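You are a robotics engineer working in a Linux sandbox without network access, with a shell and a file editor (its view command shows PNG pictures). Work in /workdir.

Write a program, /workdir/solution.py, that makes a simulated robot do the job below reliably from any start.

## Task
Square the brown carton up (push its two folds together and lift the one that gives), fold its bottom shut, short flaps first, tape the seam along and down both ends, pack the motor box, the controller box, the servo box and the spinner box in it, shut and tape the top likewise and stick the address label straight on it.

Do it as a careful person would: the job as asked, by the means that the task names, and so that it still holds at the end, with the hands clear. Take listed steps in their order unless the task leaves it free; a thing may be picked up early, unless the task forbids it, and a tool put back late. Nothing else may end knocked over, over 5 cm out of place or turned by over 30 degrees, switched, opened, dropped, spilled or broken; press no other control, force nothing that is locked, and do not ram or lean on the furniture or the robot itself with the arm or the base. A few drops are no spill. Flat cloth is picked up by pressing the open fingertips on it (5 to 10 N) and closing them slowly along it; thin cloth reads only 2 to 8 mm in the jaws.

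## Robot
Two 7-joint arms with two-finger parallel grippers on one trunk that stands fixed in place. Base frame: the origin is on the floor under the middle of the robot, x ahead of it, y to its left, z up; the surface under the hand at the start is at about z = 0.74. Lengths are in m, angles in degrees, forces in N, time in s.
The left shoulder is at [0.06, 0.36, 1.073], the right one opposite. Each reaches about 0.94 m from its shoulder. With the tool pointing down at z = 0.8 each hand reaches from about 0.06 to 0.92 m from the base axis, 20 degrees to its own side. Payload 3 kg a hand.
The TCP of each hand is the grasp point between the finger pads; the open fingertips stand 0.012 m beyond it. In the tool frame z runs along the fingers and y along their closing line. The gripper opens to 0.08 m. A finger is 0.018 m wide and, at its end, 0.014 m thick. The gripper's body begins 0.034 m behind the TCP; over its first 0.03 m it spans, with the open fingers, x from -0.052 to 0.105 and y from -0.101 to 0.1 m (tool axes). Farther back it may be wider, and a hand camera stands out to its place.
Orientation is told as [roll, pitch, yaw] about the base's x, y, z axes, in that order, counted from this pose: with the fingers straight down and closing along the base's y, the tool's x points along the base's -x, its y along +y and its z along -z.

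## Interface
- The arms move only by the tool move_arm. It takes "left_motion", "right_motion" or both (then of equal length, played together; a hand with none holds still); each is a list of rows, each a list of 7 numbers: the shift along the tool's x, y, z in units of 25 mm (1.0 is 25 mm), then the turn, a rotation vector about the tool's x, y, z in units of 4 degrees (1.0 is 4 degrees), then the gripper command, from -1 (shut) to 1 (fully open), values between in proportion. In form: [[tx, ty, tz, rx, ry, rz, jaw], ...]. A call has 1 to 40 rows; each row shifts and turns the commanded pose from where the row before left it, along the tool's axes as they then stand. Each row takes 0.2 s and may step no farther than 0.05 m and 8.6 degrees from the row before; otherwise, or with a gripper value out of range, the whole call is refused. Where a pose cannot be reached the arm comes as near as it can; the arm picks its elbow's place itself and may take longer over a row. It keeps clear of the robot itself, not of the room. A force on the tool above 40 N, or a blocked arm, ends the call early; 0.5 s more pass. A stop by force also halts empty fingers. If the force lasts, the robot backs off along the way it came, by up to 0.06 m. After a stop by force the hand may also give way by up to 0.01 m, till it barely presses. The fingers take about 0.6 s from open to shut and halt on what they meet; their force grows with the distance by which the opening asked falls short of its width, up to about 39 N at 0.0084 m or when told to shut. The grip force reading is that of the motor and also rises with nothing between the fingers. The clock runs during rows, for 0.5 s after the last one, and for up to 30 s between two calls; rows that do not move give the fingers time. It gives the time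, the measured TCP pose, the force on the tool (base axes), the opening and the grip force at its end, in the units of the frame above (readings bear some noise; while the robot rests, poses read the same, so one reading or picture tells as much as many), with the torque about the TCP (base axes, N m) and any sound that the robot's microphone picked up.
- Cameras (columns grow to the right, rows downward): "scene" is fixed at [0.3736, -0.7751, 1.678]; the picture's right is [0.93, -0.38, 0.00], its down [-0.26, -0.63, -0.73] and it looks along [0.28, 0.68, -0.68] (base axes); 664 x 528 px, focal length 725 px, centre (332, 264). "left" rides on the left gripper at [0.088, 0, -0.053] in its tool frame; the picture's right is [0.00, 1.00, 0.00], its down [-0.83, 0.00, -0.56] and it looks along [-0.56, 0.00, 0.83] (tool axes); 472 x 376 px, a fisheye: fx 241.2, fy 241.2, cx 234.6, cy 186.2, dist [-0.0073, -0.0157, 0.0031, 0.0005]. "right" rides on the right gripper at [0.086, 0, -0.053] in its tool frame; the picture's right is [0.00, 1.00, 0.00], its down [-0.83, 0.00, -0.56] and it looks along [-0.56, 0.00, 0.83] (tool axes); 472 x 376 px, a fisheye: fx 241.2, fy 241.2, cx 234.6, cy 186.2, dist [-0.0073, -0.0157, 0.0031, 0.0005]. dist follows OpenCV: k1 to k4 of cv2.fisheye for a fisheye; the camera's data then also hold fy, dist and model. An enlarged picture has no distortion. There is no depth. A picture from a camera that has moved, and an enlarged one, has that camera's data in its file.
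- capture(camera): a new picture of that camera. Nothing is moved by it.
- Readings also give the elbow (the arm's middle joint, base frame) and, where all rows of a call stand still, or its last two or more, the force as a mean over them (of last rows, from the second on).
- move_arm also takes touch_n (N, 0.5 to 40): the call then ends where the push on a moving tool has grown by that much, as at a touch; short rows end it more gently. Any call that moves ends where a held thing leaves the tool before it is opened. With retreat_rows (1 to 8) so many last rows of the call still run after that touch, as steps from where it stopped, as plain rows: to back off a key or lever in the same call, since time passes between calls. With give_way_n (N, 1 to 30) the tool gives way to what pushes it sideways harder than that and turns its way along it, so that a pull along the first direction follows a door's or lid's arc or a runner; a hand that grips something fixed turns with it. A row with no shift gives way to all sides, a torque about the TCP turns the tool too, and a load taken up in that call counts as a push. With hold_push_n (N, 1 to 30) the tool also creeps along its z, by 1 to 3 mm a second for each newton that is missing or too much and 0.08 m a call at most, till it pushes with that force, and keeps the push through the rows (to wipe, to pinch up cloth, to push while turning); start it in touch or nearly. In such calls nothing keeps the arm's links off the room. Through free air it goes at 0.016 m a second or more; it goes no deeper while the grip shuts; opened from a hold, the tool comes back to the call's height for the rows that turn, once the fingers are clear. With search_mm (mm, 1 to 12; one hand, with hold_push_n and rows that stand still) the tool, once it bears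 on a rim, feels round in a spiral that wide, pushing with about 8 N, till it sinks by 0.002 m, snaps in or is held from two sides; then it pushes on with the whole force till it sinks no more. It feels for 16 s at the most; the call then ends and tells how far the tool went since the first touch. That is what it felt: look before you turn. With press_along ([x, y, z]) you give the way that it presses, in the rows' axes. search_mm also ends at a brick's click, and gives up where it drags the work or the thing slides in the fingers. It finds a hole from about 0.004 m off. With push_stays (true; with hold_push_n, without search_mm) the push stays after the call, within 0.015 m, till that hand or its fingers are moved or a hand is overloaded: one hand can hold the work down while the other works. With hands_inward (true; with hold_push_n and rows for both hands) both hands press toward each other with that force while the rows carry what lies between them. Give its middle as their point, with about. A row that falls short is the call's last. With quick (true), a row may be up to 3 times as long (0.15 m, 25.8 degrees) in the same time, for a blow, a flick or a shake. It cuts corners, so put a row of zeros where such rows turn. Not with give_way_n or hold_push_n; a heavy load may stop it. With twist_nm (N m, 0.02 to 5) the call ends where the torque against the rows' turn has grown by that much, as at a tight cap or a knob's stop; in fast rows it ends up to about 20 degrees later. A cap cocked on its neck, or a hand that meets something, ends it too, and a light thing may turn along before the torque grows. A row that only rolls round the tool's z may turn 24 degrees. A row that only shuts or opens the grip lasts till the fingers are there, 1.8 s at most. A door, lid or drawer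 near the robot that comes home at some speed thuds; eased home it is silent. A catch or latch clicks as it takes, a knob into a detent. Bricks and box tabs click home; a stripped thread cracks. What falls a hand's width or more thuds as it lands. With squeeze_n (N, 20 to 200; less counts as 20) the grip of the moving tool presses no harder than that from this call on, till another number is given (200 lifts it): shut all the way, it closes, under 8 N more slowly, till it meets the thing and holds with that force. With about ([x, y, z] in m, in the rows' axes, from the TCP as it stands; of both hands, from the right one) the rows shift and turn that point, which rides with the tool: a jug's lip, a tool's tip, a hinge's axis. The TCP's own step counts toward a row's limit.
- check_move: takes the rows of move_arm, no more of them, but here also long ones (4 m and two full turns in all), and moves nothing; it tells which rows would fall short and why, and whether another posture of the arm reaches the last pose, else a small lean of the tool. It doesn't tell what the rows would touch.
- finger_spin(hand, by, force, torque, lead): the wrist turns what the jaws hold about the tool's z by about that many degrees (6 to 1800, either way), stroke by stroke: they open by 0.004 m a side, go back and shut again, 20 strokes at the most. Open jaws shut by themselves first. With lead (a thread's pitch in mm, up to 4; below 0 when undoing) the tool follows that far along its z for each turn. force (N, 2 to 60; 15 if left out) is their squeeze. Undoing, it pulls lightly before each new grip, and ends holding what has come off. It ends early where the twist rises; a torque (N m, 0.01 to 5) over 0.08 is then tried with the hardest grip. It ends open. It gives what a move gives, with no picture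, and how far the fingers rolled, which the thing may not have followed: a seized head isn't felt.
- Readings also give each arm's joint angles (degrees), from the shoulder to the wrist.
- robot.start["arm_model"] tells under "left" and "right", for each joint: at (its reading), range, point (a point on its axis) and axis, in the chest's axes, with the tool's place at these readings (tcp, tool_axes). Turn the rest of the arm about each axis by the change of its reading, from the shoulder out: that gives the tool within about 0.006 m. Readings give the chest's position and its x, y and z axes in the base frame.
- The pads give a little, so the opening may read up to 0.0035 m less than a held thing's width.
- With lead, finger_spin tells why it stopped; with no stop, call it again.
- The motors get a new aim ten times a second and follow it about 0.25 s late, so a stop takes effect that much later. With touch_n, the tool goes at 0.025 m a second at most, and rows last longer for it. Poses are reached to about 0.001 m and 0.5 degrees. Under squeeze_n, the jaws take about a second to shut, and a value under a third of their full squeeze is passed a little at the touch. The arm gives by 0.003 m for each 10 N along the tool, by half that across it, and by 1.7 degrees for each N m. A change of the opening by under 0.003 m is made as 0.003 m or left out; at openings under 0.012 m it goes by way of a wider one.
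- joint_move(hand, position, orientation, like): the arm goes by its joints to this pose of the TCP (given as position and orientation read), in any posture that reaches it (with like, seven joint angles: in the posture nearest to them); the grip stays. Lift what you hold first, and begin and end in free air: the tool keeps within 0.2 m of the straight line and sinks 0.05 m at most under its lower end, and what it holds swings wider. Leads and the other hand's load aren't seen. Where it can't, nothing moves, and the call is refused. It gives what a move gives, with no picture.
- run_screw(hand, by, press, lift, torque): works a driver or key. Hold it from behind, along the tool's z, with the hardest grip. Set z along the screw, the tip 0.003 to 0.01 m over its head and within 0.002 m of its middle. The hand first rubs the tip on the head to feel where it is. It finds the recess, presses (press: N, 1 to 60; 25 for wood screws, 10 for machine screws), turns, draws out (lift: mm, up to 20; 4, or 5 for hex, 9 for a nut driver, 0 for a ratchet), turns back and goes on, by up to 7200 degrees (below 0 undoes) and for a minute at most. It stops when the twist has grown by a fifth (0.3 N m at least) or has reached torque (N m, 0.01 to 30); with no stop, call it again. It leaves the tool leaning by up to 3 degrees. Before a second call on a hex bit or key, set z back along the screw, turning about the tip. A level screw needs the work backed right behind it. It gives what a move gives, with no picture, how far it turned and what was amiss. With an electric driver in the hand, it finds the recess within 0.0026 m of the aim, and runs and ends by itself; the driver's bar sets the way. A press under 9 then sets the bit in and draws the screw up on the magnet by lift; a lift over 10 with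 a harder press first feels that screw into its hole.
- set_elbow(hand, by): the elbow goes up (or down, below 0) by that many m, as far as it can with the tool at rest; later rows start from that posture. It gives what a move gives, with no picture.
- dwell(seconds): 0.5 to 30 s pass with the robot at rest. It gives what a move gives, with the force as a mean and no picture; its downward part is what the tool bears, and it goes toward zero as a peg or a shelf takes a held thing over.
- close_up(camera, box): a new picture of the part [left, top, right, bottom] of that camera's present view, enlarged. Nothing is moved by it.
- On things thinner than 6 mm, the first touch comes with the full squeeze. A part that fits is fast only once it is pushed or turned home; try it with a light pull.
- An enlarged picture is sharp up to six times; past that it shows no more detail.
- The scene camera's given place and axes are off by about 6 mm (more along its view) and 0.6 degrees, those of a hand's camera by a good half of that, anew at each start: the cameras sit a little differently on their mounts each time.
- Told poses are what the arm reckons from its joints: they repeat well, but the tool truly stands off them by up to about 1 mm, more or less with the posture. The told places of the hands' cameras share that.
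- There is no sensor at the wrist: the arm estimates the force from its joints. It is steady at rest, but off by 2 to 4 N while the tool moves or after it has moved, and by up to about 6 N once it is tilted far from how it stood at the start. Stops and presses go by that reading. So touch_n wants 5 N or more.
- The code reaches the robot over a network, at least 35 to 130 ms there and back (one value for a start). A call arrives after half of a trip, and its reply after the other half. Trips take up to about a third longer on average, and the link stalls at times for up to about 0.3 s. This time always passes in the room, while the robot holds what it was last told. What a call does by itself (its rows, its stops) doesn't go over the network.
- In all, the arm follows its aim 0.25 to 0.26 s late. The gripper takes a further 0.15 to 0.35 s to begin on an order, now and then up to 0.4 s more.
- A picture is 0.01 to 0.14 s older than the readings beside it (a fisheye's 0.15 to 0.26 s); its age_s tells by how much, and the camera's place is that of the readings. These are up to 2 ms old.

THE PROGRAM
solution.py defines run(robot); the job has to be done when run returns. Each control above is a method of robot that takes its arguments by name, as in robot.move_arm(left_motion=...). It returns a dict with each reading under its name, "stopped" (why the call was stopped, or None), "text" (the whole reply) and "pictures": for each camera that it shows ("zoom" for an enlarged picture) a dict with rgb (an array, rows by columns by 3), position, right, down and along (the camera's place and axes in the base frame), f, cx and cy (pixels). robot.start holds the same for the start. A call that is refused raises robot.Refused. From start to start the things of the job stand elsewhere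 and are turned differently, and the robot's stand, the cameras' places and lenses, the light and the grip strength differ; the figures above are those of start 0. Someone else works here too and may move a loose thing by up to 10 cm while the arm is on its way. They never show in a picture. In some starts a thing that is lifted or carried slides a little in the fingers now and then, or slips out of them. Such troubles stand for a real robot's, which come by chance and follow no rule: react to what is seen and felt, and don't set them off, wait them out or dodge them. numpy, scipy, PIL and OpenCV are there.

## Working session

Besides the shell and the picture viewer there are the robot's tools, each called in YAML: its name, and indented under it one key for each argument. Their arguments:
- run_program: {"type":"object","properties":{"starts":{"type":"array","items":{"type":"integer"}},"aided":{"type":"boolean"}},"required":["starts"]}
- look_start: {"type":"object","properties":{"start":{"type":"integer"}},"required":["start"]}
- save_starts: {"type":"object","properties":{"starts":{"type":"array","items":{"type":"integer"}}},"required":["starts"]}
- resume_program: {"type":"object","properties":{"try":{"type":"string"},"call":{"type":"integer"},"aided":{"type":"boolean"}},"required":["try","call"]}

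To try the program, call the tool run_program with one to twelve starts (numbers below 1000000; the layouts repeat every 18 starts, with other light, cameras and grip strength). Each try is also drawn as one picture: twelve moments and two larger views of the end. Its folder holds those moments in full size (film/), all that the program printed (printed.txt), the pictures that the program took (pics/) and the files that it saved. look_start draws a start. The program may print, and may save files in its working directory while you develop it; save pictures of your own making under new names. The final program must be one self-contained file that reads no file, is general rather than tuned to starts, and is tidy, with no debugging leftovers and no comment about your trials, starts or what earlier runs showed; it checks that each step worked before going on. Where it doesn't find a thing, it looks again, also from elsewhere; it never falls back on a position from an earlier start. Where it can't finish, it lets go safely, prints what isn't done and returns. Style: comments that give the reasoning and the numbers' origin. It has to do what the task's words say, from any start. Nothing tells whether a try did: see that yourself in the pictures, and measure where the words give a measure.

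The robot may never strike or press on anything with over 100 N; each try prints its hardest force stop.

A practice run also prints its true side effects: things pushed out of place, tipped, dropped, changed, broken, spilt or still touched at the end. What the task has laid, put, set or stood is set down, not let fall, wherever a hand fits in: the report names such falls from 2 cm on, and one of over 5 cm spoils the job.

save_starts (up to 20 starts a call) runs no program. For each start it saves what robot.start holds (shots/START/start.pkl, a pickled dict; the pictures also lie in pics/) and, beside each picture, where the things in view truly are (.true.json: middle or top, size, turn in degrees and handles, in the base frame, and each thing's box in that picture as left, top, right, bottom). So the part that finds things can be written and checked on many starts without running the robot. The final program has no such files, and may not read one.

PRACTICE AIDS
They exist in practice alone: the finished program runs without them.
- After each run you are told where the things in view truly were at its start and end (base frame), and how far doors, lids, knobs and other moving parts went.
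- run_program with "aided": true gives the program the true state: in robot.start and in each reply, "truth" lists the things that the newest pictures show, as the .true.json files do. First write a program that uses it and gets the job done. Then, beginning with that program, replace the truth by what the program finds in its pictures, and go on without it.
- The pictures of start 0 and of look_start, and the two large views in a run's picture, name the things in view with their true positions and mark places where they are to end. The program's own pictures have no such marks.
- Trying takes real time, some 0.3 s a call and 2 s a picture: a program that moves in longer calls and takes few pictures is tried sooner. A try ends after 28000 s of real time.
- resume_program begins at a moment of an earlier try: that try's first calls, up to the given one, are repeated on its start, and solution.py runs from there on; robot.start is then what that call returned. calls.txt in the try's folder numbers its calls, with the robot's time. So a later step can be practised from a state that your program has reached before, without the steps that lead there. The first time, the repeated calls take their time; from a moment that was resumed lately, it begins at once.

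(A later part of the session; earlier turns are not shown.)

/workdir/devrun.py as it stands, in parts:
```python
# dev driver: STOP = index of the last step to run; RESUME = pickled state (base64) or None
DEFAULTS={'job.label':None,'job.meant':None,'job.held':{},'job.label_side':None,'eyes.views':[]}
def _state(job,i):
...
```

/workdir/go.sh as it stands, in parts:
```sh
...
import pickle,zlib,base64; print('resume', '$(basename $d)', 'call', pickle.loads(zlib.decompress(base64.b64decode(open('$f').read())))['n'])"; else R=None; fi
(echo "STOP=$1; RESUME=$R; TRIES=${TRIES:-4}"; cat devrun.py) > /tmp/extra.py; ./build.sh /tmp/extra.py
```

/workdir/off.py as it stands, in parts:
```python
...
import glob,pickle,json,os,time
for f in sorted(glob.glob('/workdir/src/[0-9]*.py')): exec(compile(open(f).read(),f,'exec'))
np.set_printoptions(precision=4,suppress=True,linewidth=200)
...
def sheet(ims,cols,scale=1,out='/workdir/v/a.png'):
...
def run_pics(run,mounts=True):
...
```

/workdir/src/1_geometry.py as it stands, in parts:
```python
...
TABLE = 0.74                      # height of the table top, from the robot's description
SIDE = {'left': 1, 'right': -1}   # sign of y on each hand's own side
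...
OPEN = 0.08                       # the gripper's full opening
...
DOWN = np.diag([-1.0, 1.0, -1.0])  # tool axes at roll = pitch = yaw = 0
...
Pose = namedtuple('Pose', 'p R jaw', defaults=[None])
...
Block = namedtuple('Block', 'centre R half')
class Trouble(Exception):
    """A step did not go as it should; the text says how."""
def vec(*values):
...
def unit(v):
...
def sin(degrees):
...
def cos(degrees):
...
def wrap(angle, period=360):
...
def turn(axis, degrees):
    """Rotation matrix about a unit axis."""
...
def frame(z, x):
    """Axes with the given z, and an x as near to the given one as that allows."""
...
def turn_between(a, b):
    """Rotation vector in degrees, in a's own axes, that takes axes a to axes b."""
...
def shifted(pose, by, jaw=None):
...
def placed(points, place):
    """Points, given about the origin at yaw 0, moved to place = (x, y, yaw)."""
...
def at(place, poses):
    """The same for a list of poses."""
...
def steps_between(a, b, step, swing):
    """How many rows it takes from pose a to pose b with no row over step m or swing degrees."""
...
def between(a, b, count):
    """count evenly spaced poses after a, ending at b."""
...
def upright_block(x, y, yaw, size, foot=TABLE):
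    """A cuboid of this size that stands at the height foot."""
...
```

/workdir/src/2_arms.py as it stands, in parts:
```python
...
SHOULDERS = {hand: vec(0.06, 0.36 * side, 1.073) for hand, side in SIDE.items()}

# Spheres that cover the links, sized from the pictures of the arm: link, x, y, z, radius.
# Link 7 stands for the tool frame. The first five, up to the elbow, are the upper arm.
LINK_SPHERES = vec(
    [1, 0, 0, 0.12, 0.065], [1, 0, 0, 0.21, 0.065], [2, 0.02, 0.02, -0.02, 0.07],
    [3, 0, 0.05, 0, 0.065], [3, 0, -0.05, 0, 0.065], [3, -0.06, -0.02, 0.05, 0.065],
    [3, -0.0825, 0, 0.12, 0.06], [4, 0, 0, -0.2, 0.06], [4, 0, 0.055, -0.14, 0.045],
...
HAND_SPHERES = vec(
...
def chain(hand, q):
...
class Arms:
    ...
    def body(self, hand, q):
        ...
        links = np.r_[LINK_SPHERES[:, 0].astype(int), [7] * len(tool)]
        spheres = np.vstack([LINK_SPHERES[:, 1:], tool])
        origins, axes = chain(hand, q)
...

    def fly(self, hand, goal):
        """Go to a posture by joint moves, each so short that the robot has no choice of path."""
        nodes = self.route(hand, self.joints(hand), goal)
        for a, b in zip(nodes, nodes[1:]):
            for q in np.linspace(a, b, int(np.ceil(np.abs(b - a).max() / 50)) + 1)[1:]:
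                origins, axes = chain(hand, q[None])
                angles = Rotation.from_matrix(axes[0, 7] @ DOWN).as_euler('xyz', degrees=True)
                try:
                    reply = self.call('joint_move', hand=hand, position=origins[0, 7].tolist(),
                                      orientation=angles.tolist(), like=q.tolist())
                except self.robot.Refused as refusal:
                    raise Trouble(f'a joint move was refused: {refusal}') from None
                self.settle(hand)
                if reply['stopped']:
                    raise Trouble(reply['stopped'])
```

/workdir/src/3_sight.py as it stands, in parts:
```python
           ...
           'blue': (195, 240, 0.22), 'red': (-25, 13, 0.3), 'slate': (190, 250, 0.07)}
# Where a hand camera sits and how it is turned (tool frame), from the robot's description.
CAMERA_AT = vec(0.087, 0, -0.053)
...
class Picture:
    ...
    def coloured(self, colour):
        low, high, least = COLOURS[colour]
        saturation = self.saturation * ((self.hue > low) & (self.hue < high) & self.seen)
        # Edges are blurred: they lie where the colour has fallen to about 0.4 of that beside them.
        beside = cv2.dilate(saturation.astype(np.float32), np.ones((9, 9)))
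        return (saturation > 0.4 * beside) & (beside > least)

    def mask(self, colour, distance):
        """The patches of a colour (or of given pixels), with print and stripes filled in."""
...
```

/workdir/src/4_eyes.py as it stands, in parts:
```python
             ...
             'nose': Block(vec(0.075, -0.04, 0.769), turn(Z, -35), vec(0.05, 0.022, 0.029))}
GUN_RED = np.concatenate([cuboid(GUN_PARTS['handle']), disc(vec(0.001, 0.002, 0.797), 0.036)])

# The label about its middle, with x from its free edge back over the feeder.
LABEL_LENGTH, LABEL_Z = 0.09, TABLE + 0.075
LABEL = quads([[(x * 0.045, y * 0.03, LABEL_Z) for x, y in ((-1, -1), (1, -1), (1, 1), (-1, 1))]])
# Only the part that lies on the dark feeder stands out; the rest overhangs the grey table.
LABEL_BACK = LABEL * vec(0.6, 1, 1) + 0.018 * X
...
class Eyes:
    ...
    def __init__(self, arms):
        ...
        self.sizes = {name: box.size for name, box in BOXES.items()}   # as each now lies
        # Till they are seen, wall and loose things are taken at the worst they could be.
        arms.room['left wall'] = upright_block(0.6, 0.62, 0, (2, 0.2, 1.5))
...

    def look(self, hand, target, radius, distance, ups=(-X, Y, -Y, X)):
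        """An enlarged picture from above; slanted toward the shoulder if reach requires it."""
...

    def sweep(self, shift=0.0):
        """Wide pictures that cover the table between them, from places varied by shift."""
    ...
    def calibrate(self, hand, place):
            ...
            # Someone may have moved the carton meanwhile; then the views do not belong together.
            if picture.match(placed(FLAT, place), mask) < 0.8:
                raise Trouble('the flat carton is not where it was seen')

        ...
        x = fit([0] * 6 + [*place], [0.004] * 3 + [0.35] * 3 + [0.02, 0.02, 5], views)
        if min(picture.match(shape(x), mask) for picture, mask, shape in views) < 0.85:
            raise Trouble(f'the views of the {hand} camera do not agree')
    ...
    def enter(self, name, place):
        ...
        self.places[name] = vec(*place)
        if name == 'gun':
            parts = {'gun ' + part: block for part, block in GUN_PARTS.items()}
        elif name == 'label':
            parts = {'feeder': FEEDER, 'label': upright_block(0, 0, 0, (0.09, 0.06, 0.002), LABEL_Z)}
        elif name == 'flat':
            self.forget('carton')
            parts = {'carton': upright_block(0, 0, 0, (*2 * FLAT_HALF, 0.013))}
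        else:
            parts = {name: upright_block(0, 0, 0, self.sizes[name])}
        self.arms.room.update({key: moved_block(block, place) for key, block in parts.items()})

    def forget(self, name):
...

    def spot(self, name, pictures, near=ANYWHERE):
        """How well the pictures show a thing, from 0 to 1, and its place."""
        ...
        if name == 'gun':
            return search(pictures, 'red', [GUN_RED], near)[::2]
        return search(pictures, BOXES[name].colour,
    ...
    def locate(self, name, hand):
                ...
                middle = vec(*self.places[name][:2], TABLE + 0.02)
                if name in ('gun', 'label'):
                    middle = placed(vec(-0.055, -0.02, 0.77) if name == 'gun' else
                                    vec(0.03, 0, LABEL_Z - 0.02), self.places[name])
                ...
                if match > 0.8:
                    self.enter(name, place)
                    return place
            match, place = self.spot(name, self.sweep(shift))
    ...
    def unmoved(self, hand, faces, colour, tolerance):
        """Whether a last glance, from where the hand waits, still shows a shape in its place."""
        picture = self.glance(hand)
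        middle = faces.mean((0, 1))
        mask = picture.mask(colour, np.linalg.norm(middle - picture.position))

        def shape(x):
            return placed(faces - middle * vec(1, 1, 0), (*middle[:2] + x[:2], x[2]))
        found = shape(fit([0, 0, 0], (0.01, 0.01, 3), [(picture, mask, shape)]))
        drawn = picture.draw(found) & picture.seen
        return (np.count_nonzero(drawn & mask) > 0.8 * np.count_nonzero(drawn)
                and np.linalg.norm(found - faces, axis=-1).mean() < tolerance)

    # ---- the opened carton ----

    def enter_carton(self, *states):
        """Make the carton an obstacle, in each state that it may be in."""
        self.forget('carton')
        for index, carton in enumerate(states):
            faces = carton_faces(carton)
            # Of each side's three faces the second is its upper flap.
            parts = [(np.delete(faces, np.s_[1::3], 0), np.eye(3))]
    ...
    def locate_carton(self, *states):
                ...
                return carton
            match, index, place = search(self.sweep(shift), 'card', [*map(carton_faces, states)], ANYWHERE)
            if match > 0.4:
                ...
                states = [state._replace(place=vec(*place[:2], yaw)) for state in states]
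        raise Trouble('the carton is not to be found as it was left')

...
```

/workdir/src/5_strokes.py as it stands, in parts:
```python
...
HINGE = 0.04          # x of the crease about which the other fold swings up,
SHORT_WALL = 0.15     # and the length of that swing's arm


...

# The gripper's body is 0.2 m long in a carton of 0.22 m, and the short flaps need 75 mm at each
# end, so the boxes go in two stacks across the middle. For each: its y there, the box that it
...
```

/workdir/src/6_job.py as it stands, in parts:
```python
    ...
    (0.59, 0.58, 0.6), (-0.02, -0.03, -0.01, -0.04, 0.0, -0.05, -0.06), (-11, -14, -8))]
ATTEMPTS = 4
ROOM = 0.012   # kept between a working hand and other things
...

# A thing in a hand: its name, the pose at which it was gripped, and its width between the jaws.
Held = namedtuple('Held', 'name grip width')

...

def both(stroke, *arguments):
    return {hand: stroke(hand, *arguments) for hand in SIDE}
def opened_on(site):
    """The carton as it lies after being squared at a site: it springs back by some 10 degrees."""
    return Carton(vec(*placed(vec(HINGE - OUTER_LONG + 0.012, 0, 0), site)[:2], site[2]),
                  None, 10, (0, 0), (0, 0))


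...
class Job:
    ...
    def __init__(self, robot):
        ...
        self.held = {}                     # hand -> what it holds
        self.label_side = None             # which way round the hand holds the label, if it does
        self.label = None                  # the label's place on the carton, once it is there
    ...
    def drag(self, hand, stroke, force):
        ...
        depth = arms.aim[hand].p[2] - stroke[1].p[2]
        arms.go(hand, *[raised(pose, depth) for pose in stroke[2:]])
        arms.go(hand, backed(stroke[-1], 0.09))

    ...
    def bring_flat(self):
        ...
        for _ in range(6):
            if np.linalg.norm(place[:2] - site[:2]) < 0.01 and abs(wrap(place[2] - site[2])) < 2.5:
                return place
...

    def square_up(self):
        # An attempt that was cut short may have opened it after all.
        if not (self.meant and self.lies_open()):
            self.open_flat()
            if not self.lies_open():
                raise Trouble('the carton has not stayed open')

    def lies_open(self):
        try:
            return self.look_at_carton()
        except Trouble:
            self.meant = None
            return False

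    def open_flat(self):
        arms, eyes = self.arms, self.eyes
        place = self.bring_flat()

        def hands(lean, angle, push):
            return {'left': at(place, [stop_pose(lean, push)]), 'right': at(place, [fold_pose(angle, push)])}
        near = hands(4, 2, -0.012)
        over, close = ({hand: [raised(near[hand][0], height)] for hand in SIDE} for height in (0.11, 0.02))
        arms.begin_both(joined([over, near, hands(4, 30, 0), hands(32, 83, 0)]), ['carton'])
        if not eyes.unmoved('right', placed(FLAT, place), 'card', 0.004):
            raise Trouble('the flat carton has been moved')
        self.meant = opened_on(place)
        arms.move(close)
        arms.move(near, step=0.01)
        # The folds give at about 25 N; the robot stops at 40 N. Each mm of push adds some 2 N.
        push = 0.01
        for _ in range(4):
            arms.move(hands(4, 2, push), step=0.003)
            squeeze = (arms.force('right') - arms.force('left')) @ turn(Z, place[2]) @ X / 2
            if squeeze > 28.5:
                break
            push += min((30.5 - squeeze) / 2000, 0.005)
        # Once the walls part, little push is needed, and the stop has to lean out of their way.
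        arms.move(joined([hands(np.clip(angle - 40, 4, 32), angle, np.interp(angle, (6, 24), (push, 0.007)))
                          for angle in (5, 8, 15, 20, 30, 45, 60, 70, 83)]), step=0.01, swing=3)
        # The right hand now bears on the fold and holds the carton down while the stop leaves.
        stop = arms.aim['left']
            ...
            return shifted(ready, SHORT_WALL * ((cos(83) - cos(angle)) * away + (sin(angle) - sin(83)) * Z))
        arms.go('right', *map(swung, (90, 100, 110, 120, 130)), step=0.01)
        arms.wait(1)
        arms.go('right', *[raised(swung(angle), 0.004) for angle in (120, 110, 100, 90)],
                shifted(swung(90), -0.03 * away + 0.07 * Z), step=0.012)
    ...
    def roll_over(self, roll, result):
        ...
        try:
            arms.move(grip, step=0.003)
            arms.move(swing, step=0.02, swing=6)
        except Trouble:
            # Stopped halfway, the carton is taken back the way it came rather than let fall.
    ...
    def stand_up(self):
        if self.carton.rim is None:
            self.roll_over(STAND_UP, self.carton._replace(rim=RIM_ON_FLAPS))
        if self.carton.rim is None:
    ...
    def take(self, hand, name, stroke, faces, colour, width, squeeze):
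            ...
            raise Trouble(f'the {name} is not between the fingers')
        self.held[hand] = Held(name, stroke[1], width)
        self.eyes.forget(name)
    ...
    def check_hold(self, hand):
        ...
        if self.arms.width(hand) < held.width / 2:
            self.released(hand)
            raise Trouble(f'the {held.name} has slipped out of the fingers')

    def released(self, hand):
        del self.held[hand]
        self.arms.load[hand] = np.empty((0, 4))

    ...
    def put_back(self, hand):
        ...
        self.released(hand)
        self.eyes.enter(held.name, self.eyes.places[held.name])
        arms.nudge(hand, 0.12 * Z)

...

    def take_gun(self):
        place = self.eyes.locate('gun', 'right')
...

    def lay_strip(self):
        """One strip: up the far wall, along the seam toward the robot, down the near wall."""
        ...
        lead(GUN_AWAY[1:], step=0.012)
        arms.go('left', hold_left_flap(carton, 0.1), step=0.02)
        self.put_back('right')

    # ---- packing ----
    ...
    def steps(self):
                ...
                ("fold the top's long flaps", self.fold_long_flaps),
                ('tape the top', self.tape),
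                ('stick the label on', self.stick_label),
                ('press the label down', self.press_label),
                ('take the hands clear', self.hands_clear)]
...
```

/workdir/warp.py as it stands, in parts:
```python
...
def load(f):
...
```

View /workdir/v/a.png

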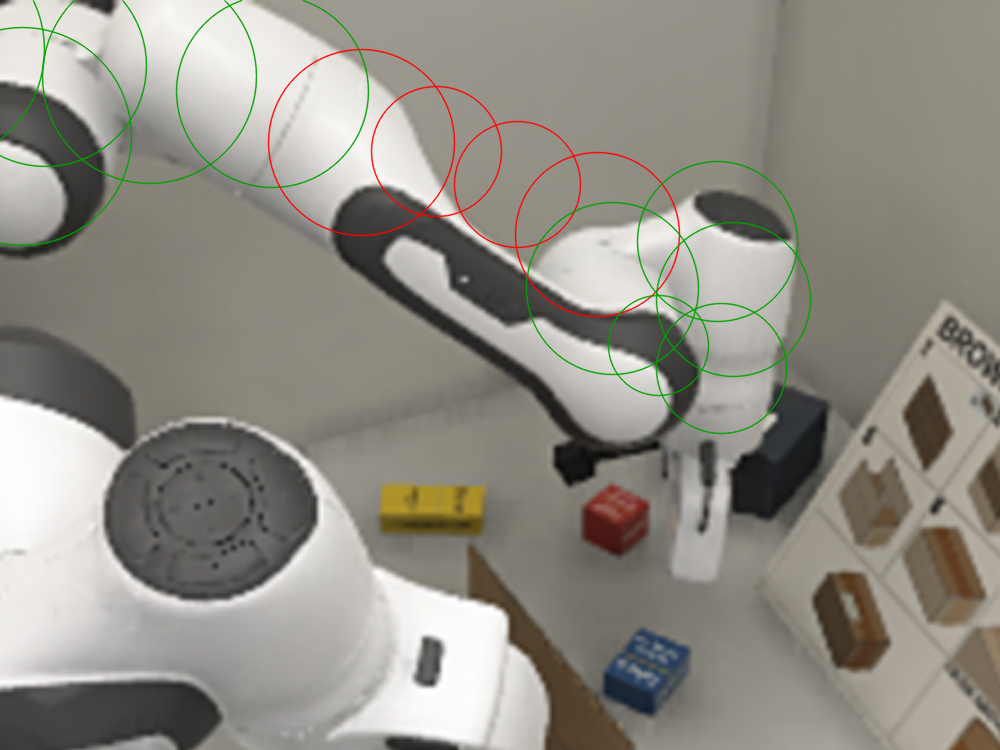

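```bash
cd /workdir && cat > t14.py <<'E'
from off import *
import json,re
def draw(im,d,qs,K):
    ax=np.column_stack([d['right'],d['down'],d['along']]); k=im.shape[0]/528; ox=(im.shape[1]-664*k)/2
    im=cv2.resize(im,None,fx=K,fy=K,interpolation=cv2.INTER_CUBIC)
    for h,q in qs.items():
        o,A=chain(h,vec(*q)[None])
        for s in np.vstack([LINK_SPHERES,np.column_stack([[7]*4,HAND_SPHERES[-4:]])]):
            c=o[0,int(s[0])]+A[0,int(s[0])]@(s[1:4]*vec(1,-SIDE[h] if s[0]<7 else 1,1)); l=(c-d['position'])@ax
            if l[2]<0.1: continue
            u,v=(vec(d['cx'],d['cy'])+d['f']*l[:2]/l[2])*k+vec(ox,0)
            cv2.circle(im,(int(u*K),int(v*K)),int(d['f']*s[4]/l[2]*k*K),(0,0,255) if s[0]==4 else (255,0,0) if s[0]==7 else (0,160,0),1,cv2.LINE_AA)
    return im
ims=[]
d=json.load(open('runs/064_start1/pics/000_scene.json'))
ims.append(draw(cv2.imread('runs/064_start1/film/10_537s.png'),d,{'left':(19,41,2,84,2,60,-9)},2)[0:528,300:964])
for i in (0,5,9):
    s=pickle.load(open(f'/workdir/shots/{i}/start.pkl','rb')); d=s['pictures']['scene']
    ims.append(draw(np.ascontiguousarray(d['rgb'][...,::-1]),d,{h:s[h+'_joint angles'] for h in SIDE},1))
sheet(ims,2,1)
E
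python3 t14.py
```

```text
(no output)
```

View /workdir/v/a.png

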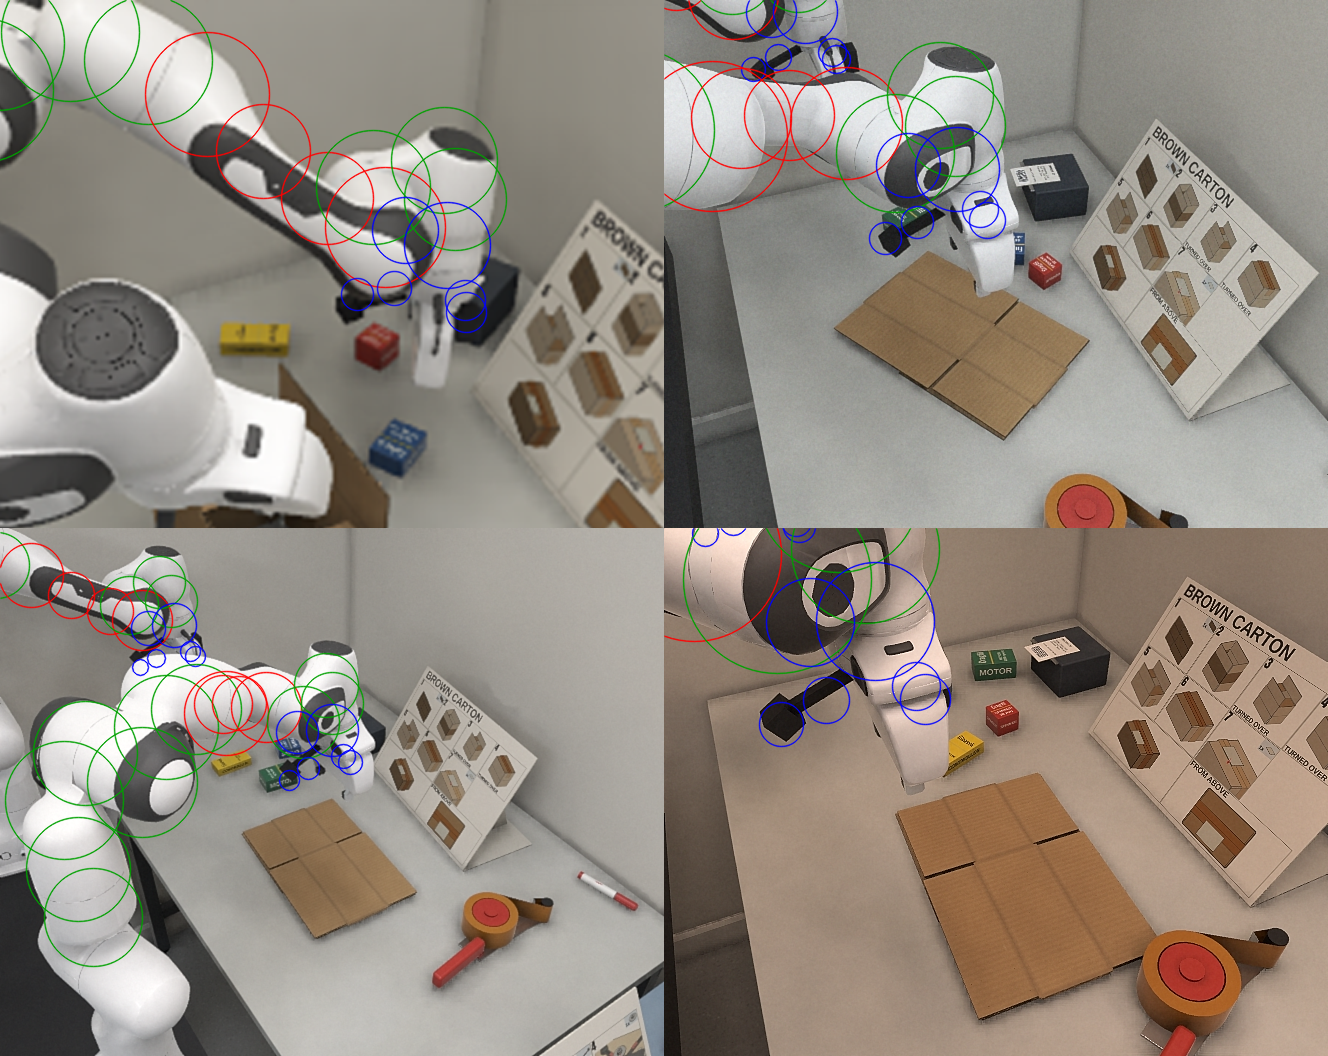

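```bash
cd /workdir && grep -l JUMP runs/*/log.txt | head; python3 - <<'E'
def sub(p,a,b):
    s=open(p).read(); assert s.count(a)==1,(p,a,s.count(a)); open(p,'w').write(s.replace(a,b))
A,S,E,K,J=['src/'+n for n in ('2_arms.py','3_sight.py','4_eyes.py','5_strokes.py','6_job.py')]
# mirror
sub(A,"""# Spheres that cover the links, sized from the pictures of the arm: link, x, y, z, radius.
# Link 7 stands for the tool frame. The first five, up to the elbow, are the upper arm.""",
"""# Spheres that cover the right arm's links, sized from its pictures: link, x, y, z, radius.
# The left arm is its mirror image. Link 7 stands for the tool frame. The first five, up to
# the elbow, are the upper arm.""")
sub(A,"spheres = np.vstack([LINK_SPHERES[:, 1:], tool])","spheres = np.vstack([LINK_SPHERES[:, 1:] * vec(1, -SIDE[hand], 1, 1), tool])")
s=open(A).read(); old=s[s.index("    def fly(self, hand, goal):"):]
sub(A,old,'''    def fly(self, hand, goal):
        """Go to a posture by joint moves, each so short that the robot has no choice of path.

        Where the robot refuses one, the rest is planned anew, in shorter strides."""
        for stride in (50, 25, 12):
            nodes = self.route(hand, self.joints(hand), goal)
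            with suppress(self.robot.Refused):
                for a, b in zip(nodes, nodes[1:]):
                    for q in np.linspace(a, b, int(np.ceil(np.abs(b - a).max() / stride)) + 1)[1:]:
                        self.take_posture(hand, q)
                return
        raise Trouble(f'the robot refuses the way of the {hand} arm')

    def take_posture(self, hand, q):
        origins, axes = chain(hand, q[None])
        angles = Rotation.from_matrix(axes[0, 7] @ DOWN).as_euler('xyz', degrees=True)
        reply = self.call('joint_move', hand=hand, position=origins[0, 7].tolist(),
                          orientation=angles.tolist(), like=q.tolist())
        self.settle(hand)
        if reply['stopped']:
            raise Trouble(reply['stopped'])


''')
# glare
sub(S,"""        saturation = self.saturation * ((self.hue > low) & (self.hue < high) & self.seen)
""","""        saturation = self.saturation * ((self.hue > low) & (self.hue < high) & self.seen)
        if colour in GLOSSY:
            # The lamps' glare adds white: at 1.1 times the table's brightness it leaves the hue,
            # but less than half the saturation.
            saturation = saturation * ((self.value / 0.7) ** 2).clip(1, 2.5)
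""")
sub(S,"""# Where a hand camera sits""","""GLOSSY = ('yellow', 'green', 'blue', 'red')
# Where a hand camera sits""")
sub(E,"""            if picture.match(placed(FLAT, place), mask) < 0.8:
                raise""","""            if picture.match(placed(FLAT, place), mask) < 0.7:
                raise""")
sub(E,"if min(picture.match(shape(x), mask) for picture, mask, shape in views) < 0.85:","if min(picture.agreement(shape(x), mask) for picture, mask, shape in views) < 0.7:")
E
cat > t15.py <<'E'
from off import *
import off,re
# match of each true box / gun in every picture that shows it close by, with and without the glare boost
rows=[]
for run in sorted(glob.glob('runs/064*'))+['runs/060_start15']:
    for s in run_pics(run[5:]):
        p=s.get('pic')
        for n,b in BOXES.items():
            t=s['truth'].get(n)
            if not p or not t or t.get('tilt',0)>3 or t['centre'][2]>0.761: continue
            d=np.linalg.norm(vec(*t['centre'])-p.position)
            f=cuboid(upright_block(*t['centre'][:2],t['yaw'],b.size))
            dr=p.draw(f)
            if d>0.3 or dr.sum()<300 or (dr&~p.seen).sum()>0.05*dr.sum(): continue
            r=[]
            for G in ((),('yellow','green','blue','red')):
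                off.GLOSSY=G; r.append(p.match(f,p.mask(b.colour,d)))
            rows.append((n,run[-7:],s['n'],*np.round(r,2)))
for n in BOXES:
    a=np.array([r[3:] for r in rows if r[0]==n]); print(n,len(a),np.percentile(a,[5,25,50],axis=0).T.round(2).tolist())
print([r for r in rows if abs(r[3]-r[4])>0.05 or r[4]<0.75])
E
python3 t15.py; cat dry.py | head -70
```

```text
runs/060_start15/log.txt
runs/062_start15/log.txt
motor box 21 [[0.85, 0.91, 0.94], [0.85, 0.91, 0.94]]
controller box 27 [[0.48, 0.83, 0.93], [0.83, 0.92, 0.95]]
servo box 41 [[0.62, 0.8, 0.9], [0.62, 0.87, 0.91]]
spinner box 32 [[0.79, 0.88, 0.91], [0.79, 0.88, 0.91]]
[('servo box', '_start0', 461, np.float64(0.68), np.float64(0.88)), ('servo box', '_start0', 484, np.float64(0.68), np.float64(0.88)), ('servo box', '_start0', 507, np.float64(0.67), np.float64(0.87)), ('servo box', '_start0', 530, np.float64(0.66), np.float64(0.87)), ('servo box', '_start1', 360, np.float64(0.81), np.float64(0.91)), ('servo box', '_start1', 384, np.float64(0.82), np.float64(0.91)), ('servo box', '_start1', 407, np.float64(0.8), np.float64(0.91)), ('controller box', '_start3', 60, np.float64(0.86), np.float64(0.96)), ('servo box', '_start3', 67, np.float64(0.59), np.float64(0.59)), ('spinner box', '_start4', 61, np.float64(0.74), np.float64(0.74)), ('controller box', '_start4', 378, np.float64(0.48), np.float64(0.96)), ('controller box', '_start4', 397, np.float64(0.49), np.float64(0.96)), ('controller box', '_start4', 417, np.float64(0.47), np.float64(0.96)), ('controller box', '_start4', 436, np.float64(0.48), np.float64(0.95)), ('servo box', 'start15', 440, np.float64(0.62), np.float64(0.62)), ('servo box', 'start15', 469, np.float64(0.7), np.float64(0.7)), ('servo box', 'start15', 476, np.float64(0.03), np.float64(0.03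))]
# kinematic dry run: fake robot + eyes that are told the truth
from off import *
import off,zlib,base64,sys,traceback
class Fake:
    class Refused(Exception): pass
    def __init__(s):
        s.start=pickle.load(open('shots/15/start.pkl','rb')); s.q={h:vec(*s.start[h+'_joint angles']) for h in SIDE}; s.w={h:0.08 for h in SIDE}; s.n=0; s.held=0.022; s.worst=(1,''); s.tag=''
        s.cmd={h:s.fk(h) for h in SIDE}
    def fk(s,h): o,a=chain(h,s.q[h][None]); return Pose(o[0,7],a[0,7])
    def reply(s,text=''):
        s.n+=1; r=dict(stopped=None,text=text,time_s=0)
        for h in SIDE:
            p=s.fk(h); r.update({h+'_position':p.p,h+'_orientation':Rotation.from_matrix(p.R@DOWN).as_euler('xyz',degrees=True),h+'_gripper_width':s.w[h] or s.held,h+'_wrist_force':[0,0,0],h+'_joint angles':s.q[h]})
        return r
    def dwell(s,seconds): return s.reply()
    def joint_move(s,hand,position,orientation,like): s.q[hand]=vec(*like); s.cmd[hand]=s.fk(hand); return s.reply()
    def move_arm(s,**a):
        text=''; hs=[h for h in SIDE if h+'_motion' in a]
        for k in range(len(a[hs[0]+'_motion'])):
            for h in hs:
                row=vec(*a[h+'_motion'][k]); c=s.cmd[h]
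                assert np.linalg.norm(row[:3])<=2 and np.linalg.norm(row[3:6])<=2.15
                s.cmd[h]=Pose(c.p+c.R@row[:3]*0.025,c.R@Rotation.from_rotvec(row[3:6]*4,degrees=True).as_matrix()); s.w[h]=(row[6]+1)*0.04
                q,m=pursue(h,s.q[h][None],s.cmd[h],4); s.q[h]=q[0]
                if m[0]>0.003: text='out of reach'
            A=s.arms; A.reading=s.reply(); s.n-=1
            b={h:A.body(h,s.q[h][None]) for h in SIDE}; g=sphere_gap(*b['left'],*b['right'])[0]
            if g<s.worst[0]: s.worst=(round(g,3),'arms '+s.tag)
            for h in hs:
                for n,blk in A.room.items():
                    if n not in('table','mast') and not n.startswith(('carton','unseen')) and 'column' not in n and not any(w in s.tag for w in n.split()[:1]) and not(n.startswith('gun') and 'tape' in s.tag) and not (n=='feeder' and 'label' in s.tag) and n!=s.skip:
                        g=clearance([blk],b[h][0][:,2:],b[h][1][2:])[0]
                        if g<s.worst[0]: s.worst=(round(g,3),f'{h}-{n} in {s.tag}')
        return s.reply(text)
def dry(L,first=0,verbose=True):
    r=Fake(); job=Job(r); a,e=job.arms,job.eyes; r.arms=a; r.skip=None; notes=[]
    for n,x in L['places'].items(): e.enter(n,x)
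    e.forget('unseen'); a.room['left wall']=upright_block(0.65,L['wall']+0.1,0,(2,0.2,1.5))
    R=frame(LEAFLET_UP,X); foot=vec(L['leaf'][0]-0.0965-0.008,L['leaf'][1],TABLE)
    a.room['leaflet']=Block(foot+R@vec(0.095,0,LEAFLET_HEIGHT/2-0.05),R,vec(0.1,0.215,LEAFLET_HEIGHT/2+0.06)); a.room['far wall']=upright_block(foot[0]+0.293,0,0,(0.2,2,1.5))
    e.glance=e.zoom=lambda *k:None; e.unmoved=lambda *k:True
    e.spot=lambda n,*k:(1.0,e.places[n])
    off.fit_carton=lambda c,p:(1.0,c)
    def press(h,way,f,reach):
        a.nudge(h,way*0.005)
        if 'pack' in r.tag: pass
    a.press=press
    _ma=job.move_aside
    def ma(n): notes.append('aside '+n); r.skip=n; _ma(n); r.skip=None
    job.move_aside=ma
    _cs=job.choose_site
    def cs(*k): x=_cs(*k); notes.append(str(x.round(2))); return x
    job.choose_site=cs
    if hasattr(off,'dry_patch'): off.dry_patch(job,r)
    for i,(what,step) in enumerate(job.steps()):
        if i==0: continue
        r.tag=what; t=time.time()
        if what.startswith('pack'):
            n=what[9:]; r.held=BOXES[n].size[int(SLOTS[n].lengthwise)]
        else: r.held=0.022 if 'tape' in what else 0.002
        for k in range(3):
            try: step(); break
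            except Trouble as tr: notes.append(f'[{i}] {tr}')
        else: return False,notes,r.worst
        if verbose: print(i,what,r.n,f'{time.time()-t:.1f}s',r.worst)
    return True,notes,r.worst
def known_layout(i):
    T=layout(i)
    for f in glob.glob('runs/*/known0.pkl'):
        if int(f.split('start')[1].split('/')[0])%18==i: T.update(pickle.load(open(f,'rb')))
```

```bash
cd /workdir && grep -h JUMP runs/06[02]*/log.txt | cut -c1-220; tail -18 dry.py; grep '^\[47[0-9]\]\|^  \[47[0-9]\]' runs/060_start15/log.txt | cut -c1-130 | head -6
```

```text
[434]m L 582,-49,854 F0,1,0 w61  | C=579,-88,790,y170,t90 JUMP motor(594,18,763,y-10,t0) controller(592,14,794,y170,t0)
[518]m L 597,28,856 F1,2,9 w70 R 582,-56,857 F-1,-5,6 w70  | kt=87 ft=86 C=577,-90,790,y171,t90 JUMP motor(592,16,763,y-9,t0)
[518]m L 597,28,853 F1,2,14 w70 R 582,-58,853 F-1,-3,11 w70  | kt=90 ft=91 C=579,-93,790,y170,t90 controller(592,10,794,y171,t0) JUMP servo(580,-67,759,y80,t0) spinner(580,-64,794,y-10,t0)
[551]m L 514,-5,867 F-0,-1,4 w52  | kt=76 ft=76 C=579,-93,790,y170,t90 JUMP motor(594,13,763,y-9,t0)
[577]m R 382,16,946 F-13,3,4 w22  | C=581,-94,790,y171,t90 JUMP spinner(583,-64,793,y-10,t0)
[580]m L 610,126,955 F2,-2,0 w80  | C=580,-90,790,y171,t90 JUMP motor(595,16,763,y-9,t0) JUMP servo(581,-64,758,y80,t0) JUMP spinner(581,-60,793,y-10,t0)
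        else: return False,notes,r.worst
        if verbose: print(i,what,r.n,f'{time.time()-t:.1f}s',r.worst)
    return True,notes,r.worst
def known_layout(i):
    T=layout(i)
    for f in glob.glob('runs/*/known0.pkl'):
        if int(f.split('start')[1].split('/')[0])%18==i: T.update(pickle.load(open(f,'rb')))
    P={n:true_place(T,n) for n in('flat','gun','label',*BOXES)}
    if any(v is None for v in P.values()): return None
    wall=0.55
    for f in glob.glob('runs/*/log.txt'):
        if int(f.split('start')[1].split('/')[0])%18==i:
            for l in open(f):
                if l.startswith('wall'): wall=float(l.split()[1])
    return dict(places=P,wall=wall,leaf=T['leaflet']['centre'] if 'leaflet' in T else (0.93,-0.03))
if __name__=='__main__':
    for i in map(int,sys.argv[1:]):
        L=known_layout(i); print(i,L and dry(L,verbose=len(sys.argv)==2))
  [470]m L 584,-41,862 F1,-1,2 w43  | 
  [471]m L 581,-56,858 F0,0,2 w43  | 
  [472]m L 581,-55,807 F-1,-2,4 w43  |  servo@l(-5,-0,48)
  [473]m L 581,-55,806 F-1,-2,2 w60  | 
  [474]m L 584,-40,977 F1,-0,-0 w60  |  servo(580,-63,759,y80,t0) spinner(581,-60,794,y-10,t0)
  [475]d  | 
```

```bash
cd /workdir && cat > ed.py <<'E'
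A,S,E,K,J=['/workdir/src/'+n for n in ('2_arms.py','3_sight.py','4_eyes.py','5_strokes.py','6_job.py')]
G='/workdir/src/1_geometry.py'
def sub(p,a,b):
    s=open(p).read(); assert s.count(a)==1,(p,a,s.count(a)); open(p,'w').write(s.replace(a,b))
def span(p,a,z,b):
    "replace from the start of a up to (not including) z"
    s=open(p).read(); assert s.count(a)==1,(p,a,s.count(a)); i=s.index(a); j=s.index(z,i+1); open(p,'w').write(s[:i]+b+s[j:])
E
python3 - <<'EOF'
from ed import *
sub(E,"""GUN_RED = np.concatenate([cuboid(GUN_PARTS['handle']), disc(vec(0.001, 0.002, 0.797), 0.036)])
""","""GUN_RED = np.concatenate([cuboid(GUN_PARTS['handle']), disc(vec(0.001, 0.002, 0.797), 0.036)])
# Dropped, it may come to stand on its roller and the handle's end; this is about the handle.
STANDING_GUN = {'handle': Block(vec(0, 0, TABLE + 0.018), turn(Y, -7), vec(0.064, 0.015, 0.0105)),
                'roll': Block(vec(0.119, 0, TABLE + 0.058), np.eye(3), vec(0.054, 0.029, 0.054)),
                'nose': Block(vec(0.2, 0, TABLE + 0.03), np.eye(3), vec(0.045, 0.029, 0.03))}
""")
sub(E,"""        # Till they are seen,""","""        self.gun_stands = False
        self.doubted = vec(0, 0, 0)        # the middle of what a glance last took for moved
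        # Till they are seen,""")
span(E,"    def look(self, hand","    def sweep",'''    def look(self, hand, target, radius, distance, aside=0.0):
        """An enlarged picture from above; slanted toward the shoulder if reach requires it."""
        home = unit((SHOULDERS[hand] - target) * vec(1, 1, 0))
        self.aim(hand, target, [distance * unit(cos(slant) * Z + sin(slant) * home + aside * np.cross(Z, home))
                                for slant in (8, 25, 40)])
        return self.zoom(hand, target, radius)

''')
sub(E,"""            parts = {'gun ' + part: block for part, block in GUN_PARTS.items()}""",
"""            parts = {'gun ' + part: block
                     for part, block in (STANDING_GUN if self.gun_stands else GUN_PARTS).items()}""")
sub(E,"""    def spot(self, name, pictures, near=ANYWHERE):""",'''    def spot_gun(self, pictures, near=ANYWHERE):
        match, index, place = search(pictures, 'red', [GUN_RED, cuboid(STANDING_GUN['handle'])], near)
        if match > 0.5:
            self.gun_stands = index == 1
        if index == 1:
            # The handle looks alike from both ends; the roll of tape stands beyond its front.
            place = max((place, place + vec(0, 0, 180)), key=lambda way: sum(
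                picture.cover(placed(cuboid(STANDING_GUN['roll']), way), picture.mask('card', 0.3))
                for picture in pictures))
        return match, place

    def spot(self, name, pictures, near=ANYWHERE):''')
sub(E,"""            return search(pictures, 'red', [GUN_RED], near)[::2]""","""            return self.spot_gun(pictures, near)""")
span(E,"                if name in ('gun', 'label'):\n","                    self.enter(name, place)\n                    return","""                if name == 'gun':
                    middle = placed(vec(0.06, 0, 0.77) if self.gun_stands else vec(-0.055, -0.02, 0.77),
                                    self.places[name])
                if name == 'label':
                    middle = placed(vec(0.03, 0, LABEL_Z - 0.02), self.places[name])
                # Each try looks from another side, in case glare or a neighbour spoilt the last.
                picture = self.look(hand, middle, radius, distance, aside=8 * shift)
                match, place = self.spot(name, [picture], (middle, radius))
                # The flat carton may merge with the roll of tape or the leaflet's drawings.
                if match > (0.7 if name == 'flat' else 0.8):
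""")
span(E,"        picture = self.glance(hand)\n        middle = faces","    # ---- the opened carton ----",'''        middle = faces.mean((0, 1))
        # Measured anew in the very place that a glance doubted, it was the glance that erred.
        if np.linalg.norm(middle - self.doubted) < tolerance:
            return True
        picture = self.glance(hand)
        mask = picture.mask(colour, np.linalg.norm(middle - picture.position))

        def shape(x):
            return placed(faces - middle * vec(1, 1, 0), (*middle[:2] + x[:2], x[2]))
        found = shape(fit([0, 0, 0], (0.01, 0.01, 3), [(picture, mask, shape)]))
        drawn = picture.draw(found) & picture.seen
        if (np.count_nonzero(drawn & mask) > 0.7 * np.count_nonzero(drawn)
                and np.linalg.norm(found - faces, axis=-1).mean() < tolerance):
            return True
        self.doubted = middle
        return False

''')
span(E,"            match, index, place = search(self.sweep(shift), 'card'","        raise Trouble('the carton is not to be found as","""            # On its side and without tape, it may have sagged to any angle.
            shapes = [*states, *[state._replace(shear=shear) for state in states[:2] if state.rim is None
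                                 for shear in (25, 45, 65)]]
            match, index, place = search(self.sweep(shift), 'card', [*map(carton_faces, shapes)], ANYWHERE)
            if match > 0.4:
                yaw = shapes[index].place[2] + wrap(place[2] - shapes[index].place[2], 180)
                states = [state._replace(place=vec(*place[:2], yaw), shear=shapes[index].shear)
                          for state in states]
""")

sub(K,"""# The gripper's body is 0.2 m long""",'''def lay_down_stroke():
    """Pinch the top of a standing gun's roll, and tip it over its lower edge well past balance."""
    edge = vec(0.119, 0.029, TABLE)
    return [Pose(edge + turn(X, -angle) @ vec(0, -0.029, 0.1), turn(X, -angle) @ DOWN, OPEN)
            for angle in range(0, 51, 10)]


# The gripper's body is 0.2 m long''')

sub(J,'''it springs back by some 10 degrees."""
    return Carton(vec(*placed(vec(HINGE - OUTER_LONG + 0.012, 0, 0), site)[:2], site[2]),
                  None, 10, (0, 0), (0, 0))
''','''it springs back by a few degrees."""
    return Carton(vec(*placed(middle_of_opened(5), site)[:2], site[2]), None, 5, (0, 0), (0, 0))


def middle_of_opened(shear):
    """Where the lying carton's middle is, about the middle that it had when flat."""
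    return (HINGE - OUTER_LONG + OUTER_WIDE * sin(shear) - 0.002) * X
''')
sub(J,"""# A thing in a hand: its name, the pose at which it was gripped, and its width between the jaws.
Held = namedtuple('Held', 'name grip width')""","""# A thing in a hand: its name, its width between the jaws, and where it is to be put back: its
# place there and the hand's pose.
Held = namedtuple('Held', 'name width place grip')""")
sub(J,"""        self.label_side = None             #""","""        self.gun_home = None               # where the gun belongs, as long as it is not there
        self.label_side = None             #""")
sub(J,"""        arms.go(hand, *[raised(pose, depth) for pose in stroke[2:]])
""","""        arms.go(hand, *[raised(pose, depth) for pose in circling(stroke[1:])])
""")
sub(J,"""def both(stroke""",'''def circling(way):
    """The poses after the first of a way over the table, with small circles added where it turns.

    Two fingertips can turn a thing only while it slides, by about 25 degrees per circle of 8 mm."""
    poses = [pose for a, b in zip(way, way[1:]) for pose in between(a, b, steps_between(a, b, 0.04, 2.5))]
    turned = np.cumsum([np.linalg.norm(turn_between(a.R, b.R)) for a, b in zip(way[:1] + poses, poses)])
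    if turned[-1] < 2:
        return poses
    # One circle per 18 degrees leaves a margin; the first and last half circles are spirals.
    phases = turned / turned[-1] * 360 * np.ceil(turned[-1] / 18)
    circled = []
    for a, b, first, last in zip(way[:1] + poses, poses, [0, *phases], phases):
        count = int((last - first) / 60) + 1
        for pose, phase in zip(between(a, b, count), np.linspace(first, last, count + 1)[1:]):
            radius = 0.008 * min(1, phase / 180, (phases[-1] - phase) / 180)
            circled.append(shifted(pose, radius * vec(cos(phase), sin(phase), 0)))
    return circled


def both(stroke''')
sub(J,"abs(wrap(place[2] - site[2])) < 2.5:","abs(wrap(place[2] - site[2])) < 3:")
span(J,"    def square_up(self):","        # The right hand now bears on the fold",'''    def square_up(self):
        # An attempt that was cut short may have opened it after all.
        if not (self.meant and self.lies_open()):
            self.raise_fold(self.bring_flat(), FLAT_ANGLE)
            if not self.lies_open():
                raise Trouble('the carton has not stayed open')

    def lies_open(self):
        try:
            return self.look_at_carton()
        except Trouble:
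            self.meant = None
            return False

    def raise_fold(self, place, start):
        """Push the two folds together and lift the one that gives, from the angle start on."""
        arms = self.arms

        def hands(angle, push):
            # As the wall rises, the stop has to lean out of its way.
            return {'left': at(place, [stop_pose(np.clip(angle - 40, 4, 32), push)]),
                    'right': at(place, [fold_pose(angle, push)])}
        near = hands(start, -0.012)
        over, close = ({hand: [raised(near[hand][0], height)] for hand in SIDE} for height in (0.11, 0.02))
        angles = [start] + [angle for angle in (5, 8, 15, 20, 30, 45, 60, 70, 83) if angle > start]
        arms.begin_both(joined([over, near, *[hands(angle, 0) for angle in angles]]), ['carton'])
        if start == FLAT_ANGLE and not self.eyes.unmoved('right', placed(FLAT, place), 'card', 0.004):
            raise Trouble('the flat carton has been moved')
        self.meant = opened_on(place)
        arms.move(close)
        arms.move(near, step=0.01)
        # Flat, the folds give at about 25 N; the robot stops at 40 N. Each mm of push adds some 2 N.
        push = 0.01
        for _ in range(4 if start == FLAT_ANGLE else 0):
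            arms.move(hands(start, push), step=0.003)
            squeeze = (arms.force('right') - arms.force('left')) @ turn(Z, place[2]) @ X / 2
            if squeeze > 28.5:
                break
            push += min((30.5 - squeeze) / 2000, 0.005)
        # Once the walls part, little push is needed.
        arms.move(joined([hands(angle, np.interp(angle, (6, 24), (push, 0.007))) for angle in angles]),
                  step=0.01, swing=3)
''')
sub(J,"""        arms.go('right', *map(swung, (90, 100, 110, 120, 130)), step=0.01)""","""        arms.go('right', *map(swung, (90, 100, 110, 120, 130, 138)), step=0.01)""")
sub(J,"for angle in (120, 110, 100, 90)],","for angle in (130, 120, 110, 100, 90)],")
sub(K,"""SHORT_WALL = 0.15     # and the length of that swing's arm
""","""SHORT_WALL = 0.15     # and the length of that swing's arm,
FLAT_ANGLE = 2        # which lies at this angle to begin with
""")
sub(J,"""        try:
            arms.move(grip, step=0.003)
""","""        free = arms.force('left') - arms.force('right')
        try:
            arms.move(grip, step=0.003)
            outward = unit(arms.aim['left'].p - arms.aim['right'].p)
            if (arms.force('left') - arms.force('right') - free) @ outward / 2 < 3.5:
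                raise Trouble('the carton is not firm between the hands')
""")
sub(J,"""        if self.carton.rim is None:
            self.roll_over(STAND_UP""","""        # Walls that lean much slip off the fingertips, so the carton is squared once more.
        if self.carton.rim is None and self.carton.shear > 12:
            place, shear = self.carton.place, self.carton.shear
            self.raise_fold(vec(*placed(-middle_of_opened(shear), place)[:2], place[2]), 90 - shear)
            self.look_at_carton()
        if self.carton.rim is None:
            self.roll_over(STAND_UP""")
sub(J,"self.held[hand] = Held(name, stroke[1], width)","self.held[hand] = Held(name, width, self.eyes.places[name], stroke[1])")
sub(J,"""            self.released(hand)
            raise Trouble(f'the {held.name} has slipped""","""            self.released(hand)
            # Till it is found again, it is taken to lie under the hand.
            pose = self.arms.aim[hand]
            below = held.place + vec(*(pose.p - held.grip.p)[:2], 0)
            self.eyes.enter(held.name, below)
            raise Trouble(f'the {held.name} has slipped""")
sub(J,"""        self.eyes.enter(held.name, self.eyes.places[held.name])
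""","""        self.eyes.enter(held.name, held.place)
        if held.name == 'gun':
            self.gun_home = None
""")
span(J,"    def take_gun(self):","    def lay_strip",'''    def lay_gun_down(self, place):
        arms = self.arms
        tipping = at(place, lay_down_stroke())
        arms.begin('right', [raised(tipping[0], 0.08), *tipping, backed(tipping[-1], 0.08)], ['gun'])
        arms.go('right', tipping[0], step=0.015)
        arms.jaws('right', 0, squeeze_n=20)
        arms.go('right', *[pose._replace(jaw=0) for pose in tipping[1:]], swing=5)
        arms.jaws('right', OPEN)
        arms.go('right', backed(tipping[-1], 0.08), step=0.01)
        self.eyes.gun_stands = False
        self.eyes.enter('gun', vec(*placed(vec(0.121, 0.085, 0), place)[:2], place[2]))

    def take_gun(self):
        arms, eyes = self.arms, self.eyes
        place = eyes.locate('gun', 'right')
        if eyes.gun_stands:
            self.lay_gun_down(place)
            place = eyes.locate('gun', 'right')
            if eyes.gun_stands:
                raise Trouble('the gun does not lie on its side')
        grip = Pose(GUN_GRIP, DOWN, 0.06)
        try:
            self.take('right', 'gun', at(place, [raised(grip, 0.1), grip, raised(grip, 0.22)]),
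                      placed(GUN_RED[:6], place), 'red', 2 * GUN_PARTS['handle'].half[1], 200)
        finally:
            if 'right' in self.held:
                self.gun_home = place if self.gun_home is None else self.gun_home
                self.held['right'] = self.held['right']._replace(place=self.gun_home,
                                                                 grip=at(self.gun_home, [grip])[0])
                arms.load['right'] = GUN_SPHERES

    def tape(self):
        if not self.retrying or self.eyes.untaped(self.carton):
            self.lay_strip()
            if bare := self.eyes.untaped(self.look_at_carton()):
                raise Trouble('there is no tape on ' + ' and '.join(bare))
        self.carton = self.carton._replace(long=(90, 90))

    def tidy_gun(self):
        """If the gun slipped on its way back and lies well off its place, put it there."""
        if self.gun_home is not None:
            off = self.eyes.locate('gun', 'right') - self.gun_home
            if self.eyes.gun_stands or np.linalg.norm(off[:2]) > 0.03 or abs(wrap(off[2])) > 15:
                self.take_gun()
                self.put_back('right')

''')
sub(J,"""        arms.go('left', hold_left_flap(carton, 0.1), step=0.02)
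""","""        arms.go('left', hold_left_flap(carton, 0.1), step=0.02)
        arms.park('left')
""")
sub(J,"""                ('tape the top', self.tape),
""","""                ('tape the top', self.tape),
                ('put the gun in its place', self.tidy_gun),
""")
sub(J,"ATTEMPTS = 4","ATTEMPTS = 6")
EOF
sed -i "s/^DEFAULTS={/DEFAULTS={'job.gun_home':None,'eyes.gun_stands':False,'eyes.doubted':np.zeros(3),/" devrun.py; sed -i 's/TRIES:-4/TRIES:-6/' go.sh
sed -i "s/    off.fit_carton=lambda c,p:(1.0,c)/    off.fit_carton=lambda c,p:(1.0,c); e.untaped=lambda c:[]; e.seam_shows=lambda c:False; e.label_on=lambda c,x:x; _f=iter(range(10**6)); a.force=lambda h:(vec(0,SIDE[h]*40,0)*next(_f) if 'stand' in r.tag or 'over' in r.tag else vec(0,0,0))/" dry.py
(timeout 550 python3 dry.py 0 1 2 3 > /tmp/d1.txt 2>&1 & timeout 550 python3 dry.py 4 8 15 > /tmp/d2.txt 2>&1; wait); cat /tmp/d1.txt /tmp/d2.txt | cut -c1-330 | tail -20
```

```text
0 (False, ['[  0.44  -0.15 -96.  ]', '[  0.59  -0.02 -11.  ]', '[4] the carton does not follow the hand', '[  0.59  -0.02 -11.  ]', '[4] the carton does not follow the hand', '[  0.59  -0.02 -11.  ]', '[4] the carton does not follow the hand'], (np.float64(0.019), 'right-gun handle in stand it up'))
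1 (False, ['[  0.44  -0.15 -96.  ]', 'aside servo box', '[  0.59  -0.02 -11.  ]', '[4] the carton does not follow the hand', '[  0.59  -0.02 -11.  ]', '[4] the carton does not follow the hand', '[  0.59  -0.02 -11.  ]', '[4] the carton does not follow the hand'], (np.float64(0.011), 'left-motor box in stand it up'))
2 (True, ['[  0.44  -0.11 -96.  ]', '[  0.59  -0.02 -11.  ]'], (np.float64(0.007), 'arms tape the bottom'))
3 (True, ['[  0.42  -0.13 -84.  ]', '[  0.59  -0.02 -11.  ]'], (np.float64(0.007), 'arms tape the bottom'))
4 (True, ['[  0.44  -0.15 -90.  ]', '[  0.59  -0.02 -11.  ]'], (np.float64(0.007), 'arms tape the bottom'))
8 (True, ['[  0.42  -0.07 -96.  ]', '[  0.59  -0.02 -11.  ]'], (np.float64(0.007), 'arms tape the bottom'))
15 (True, ['[  0.44  -0.15 -90.  ]', '[ 0.59 -0.05 -8.  ]', 'aside motor box'], (np.float64(0.007), 'arms tape the bottom'))
```

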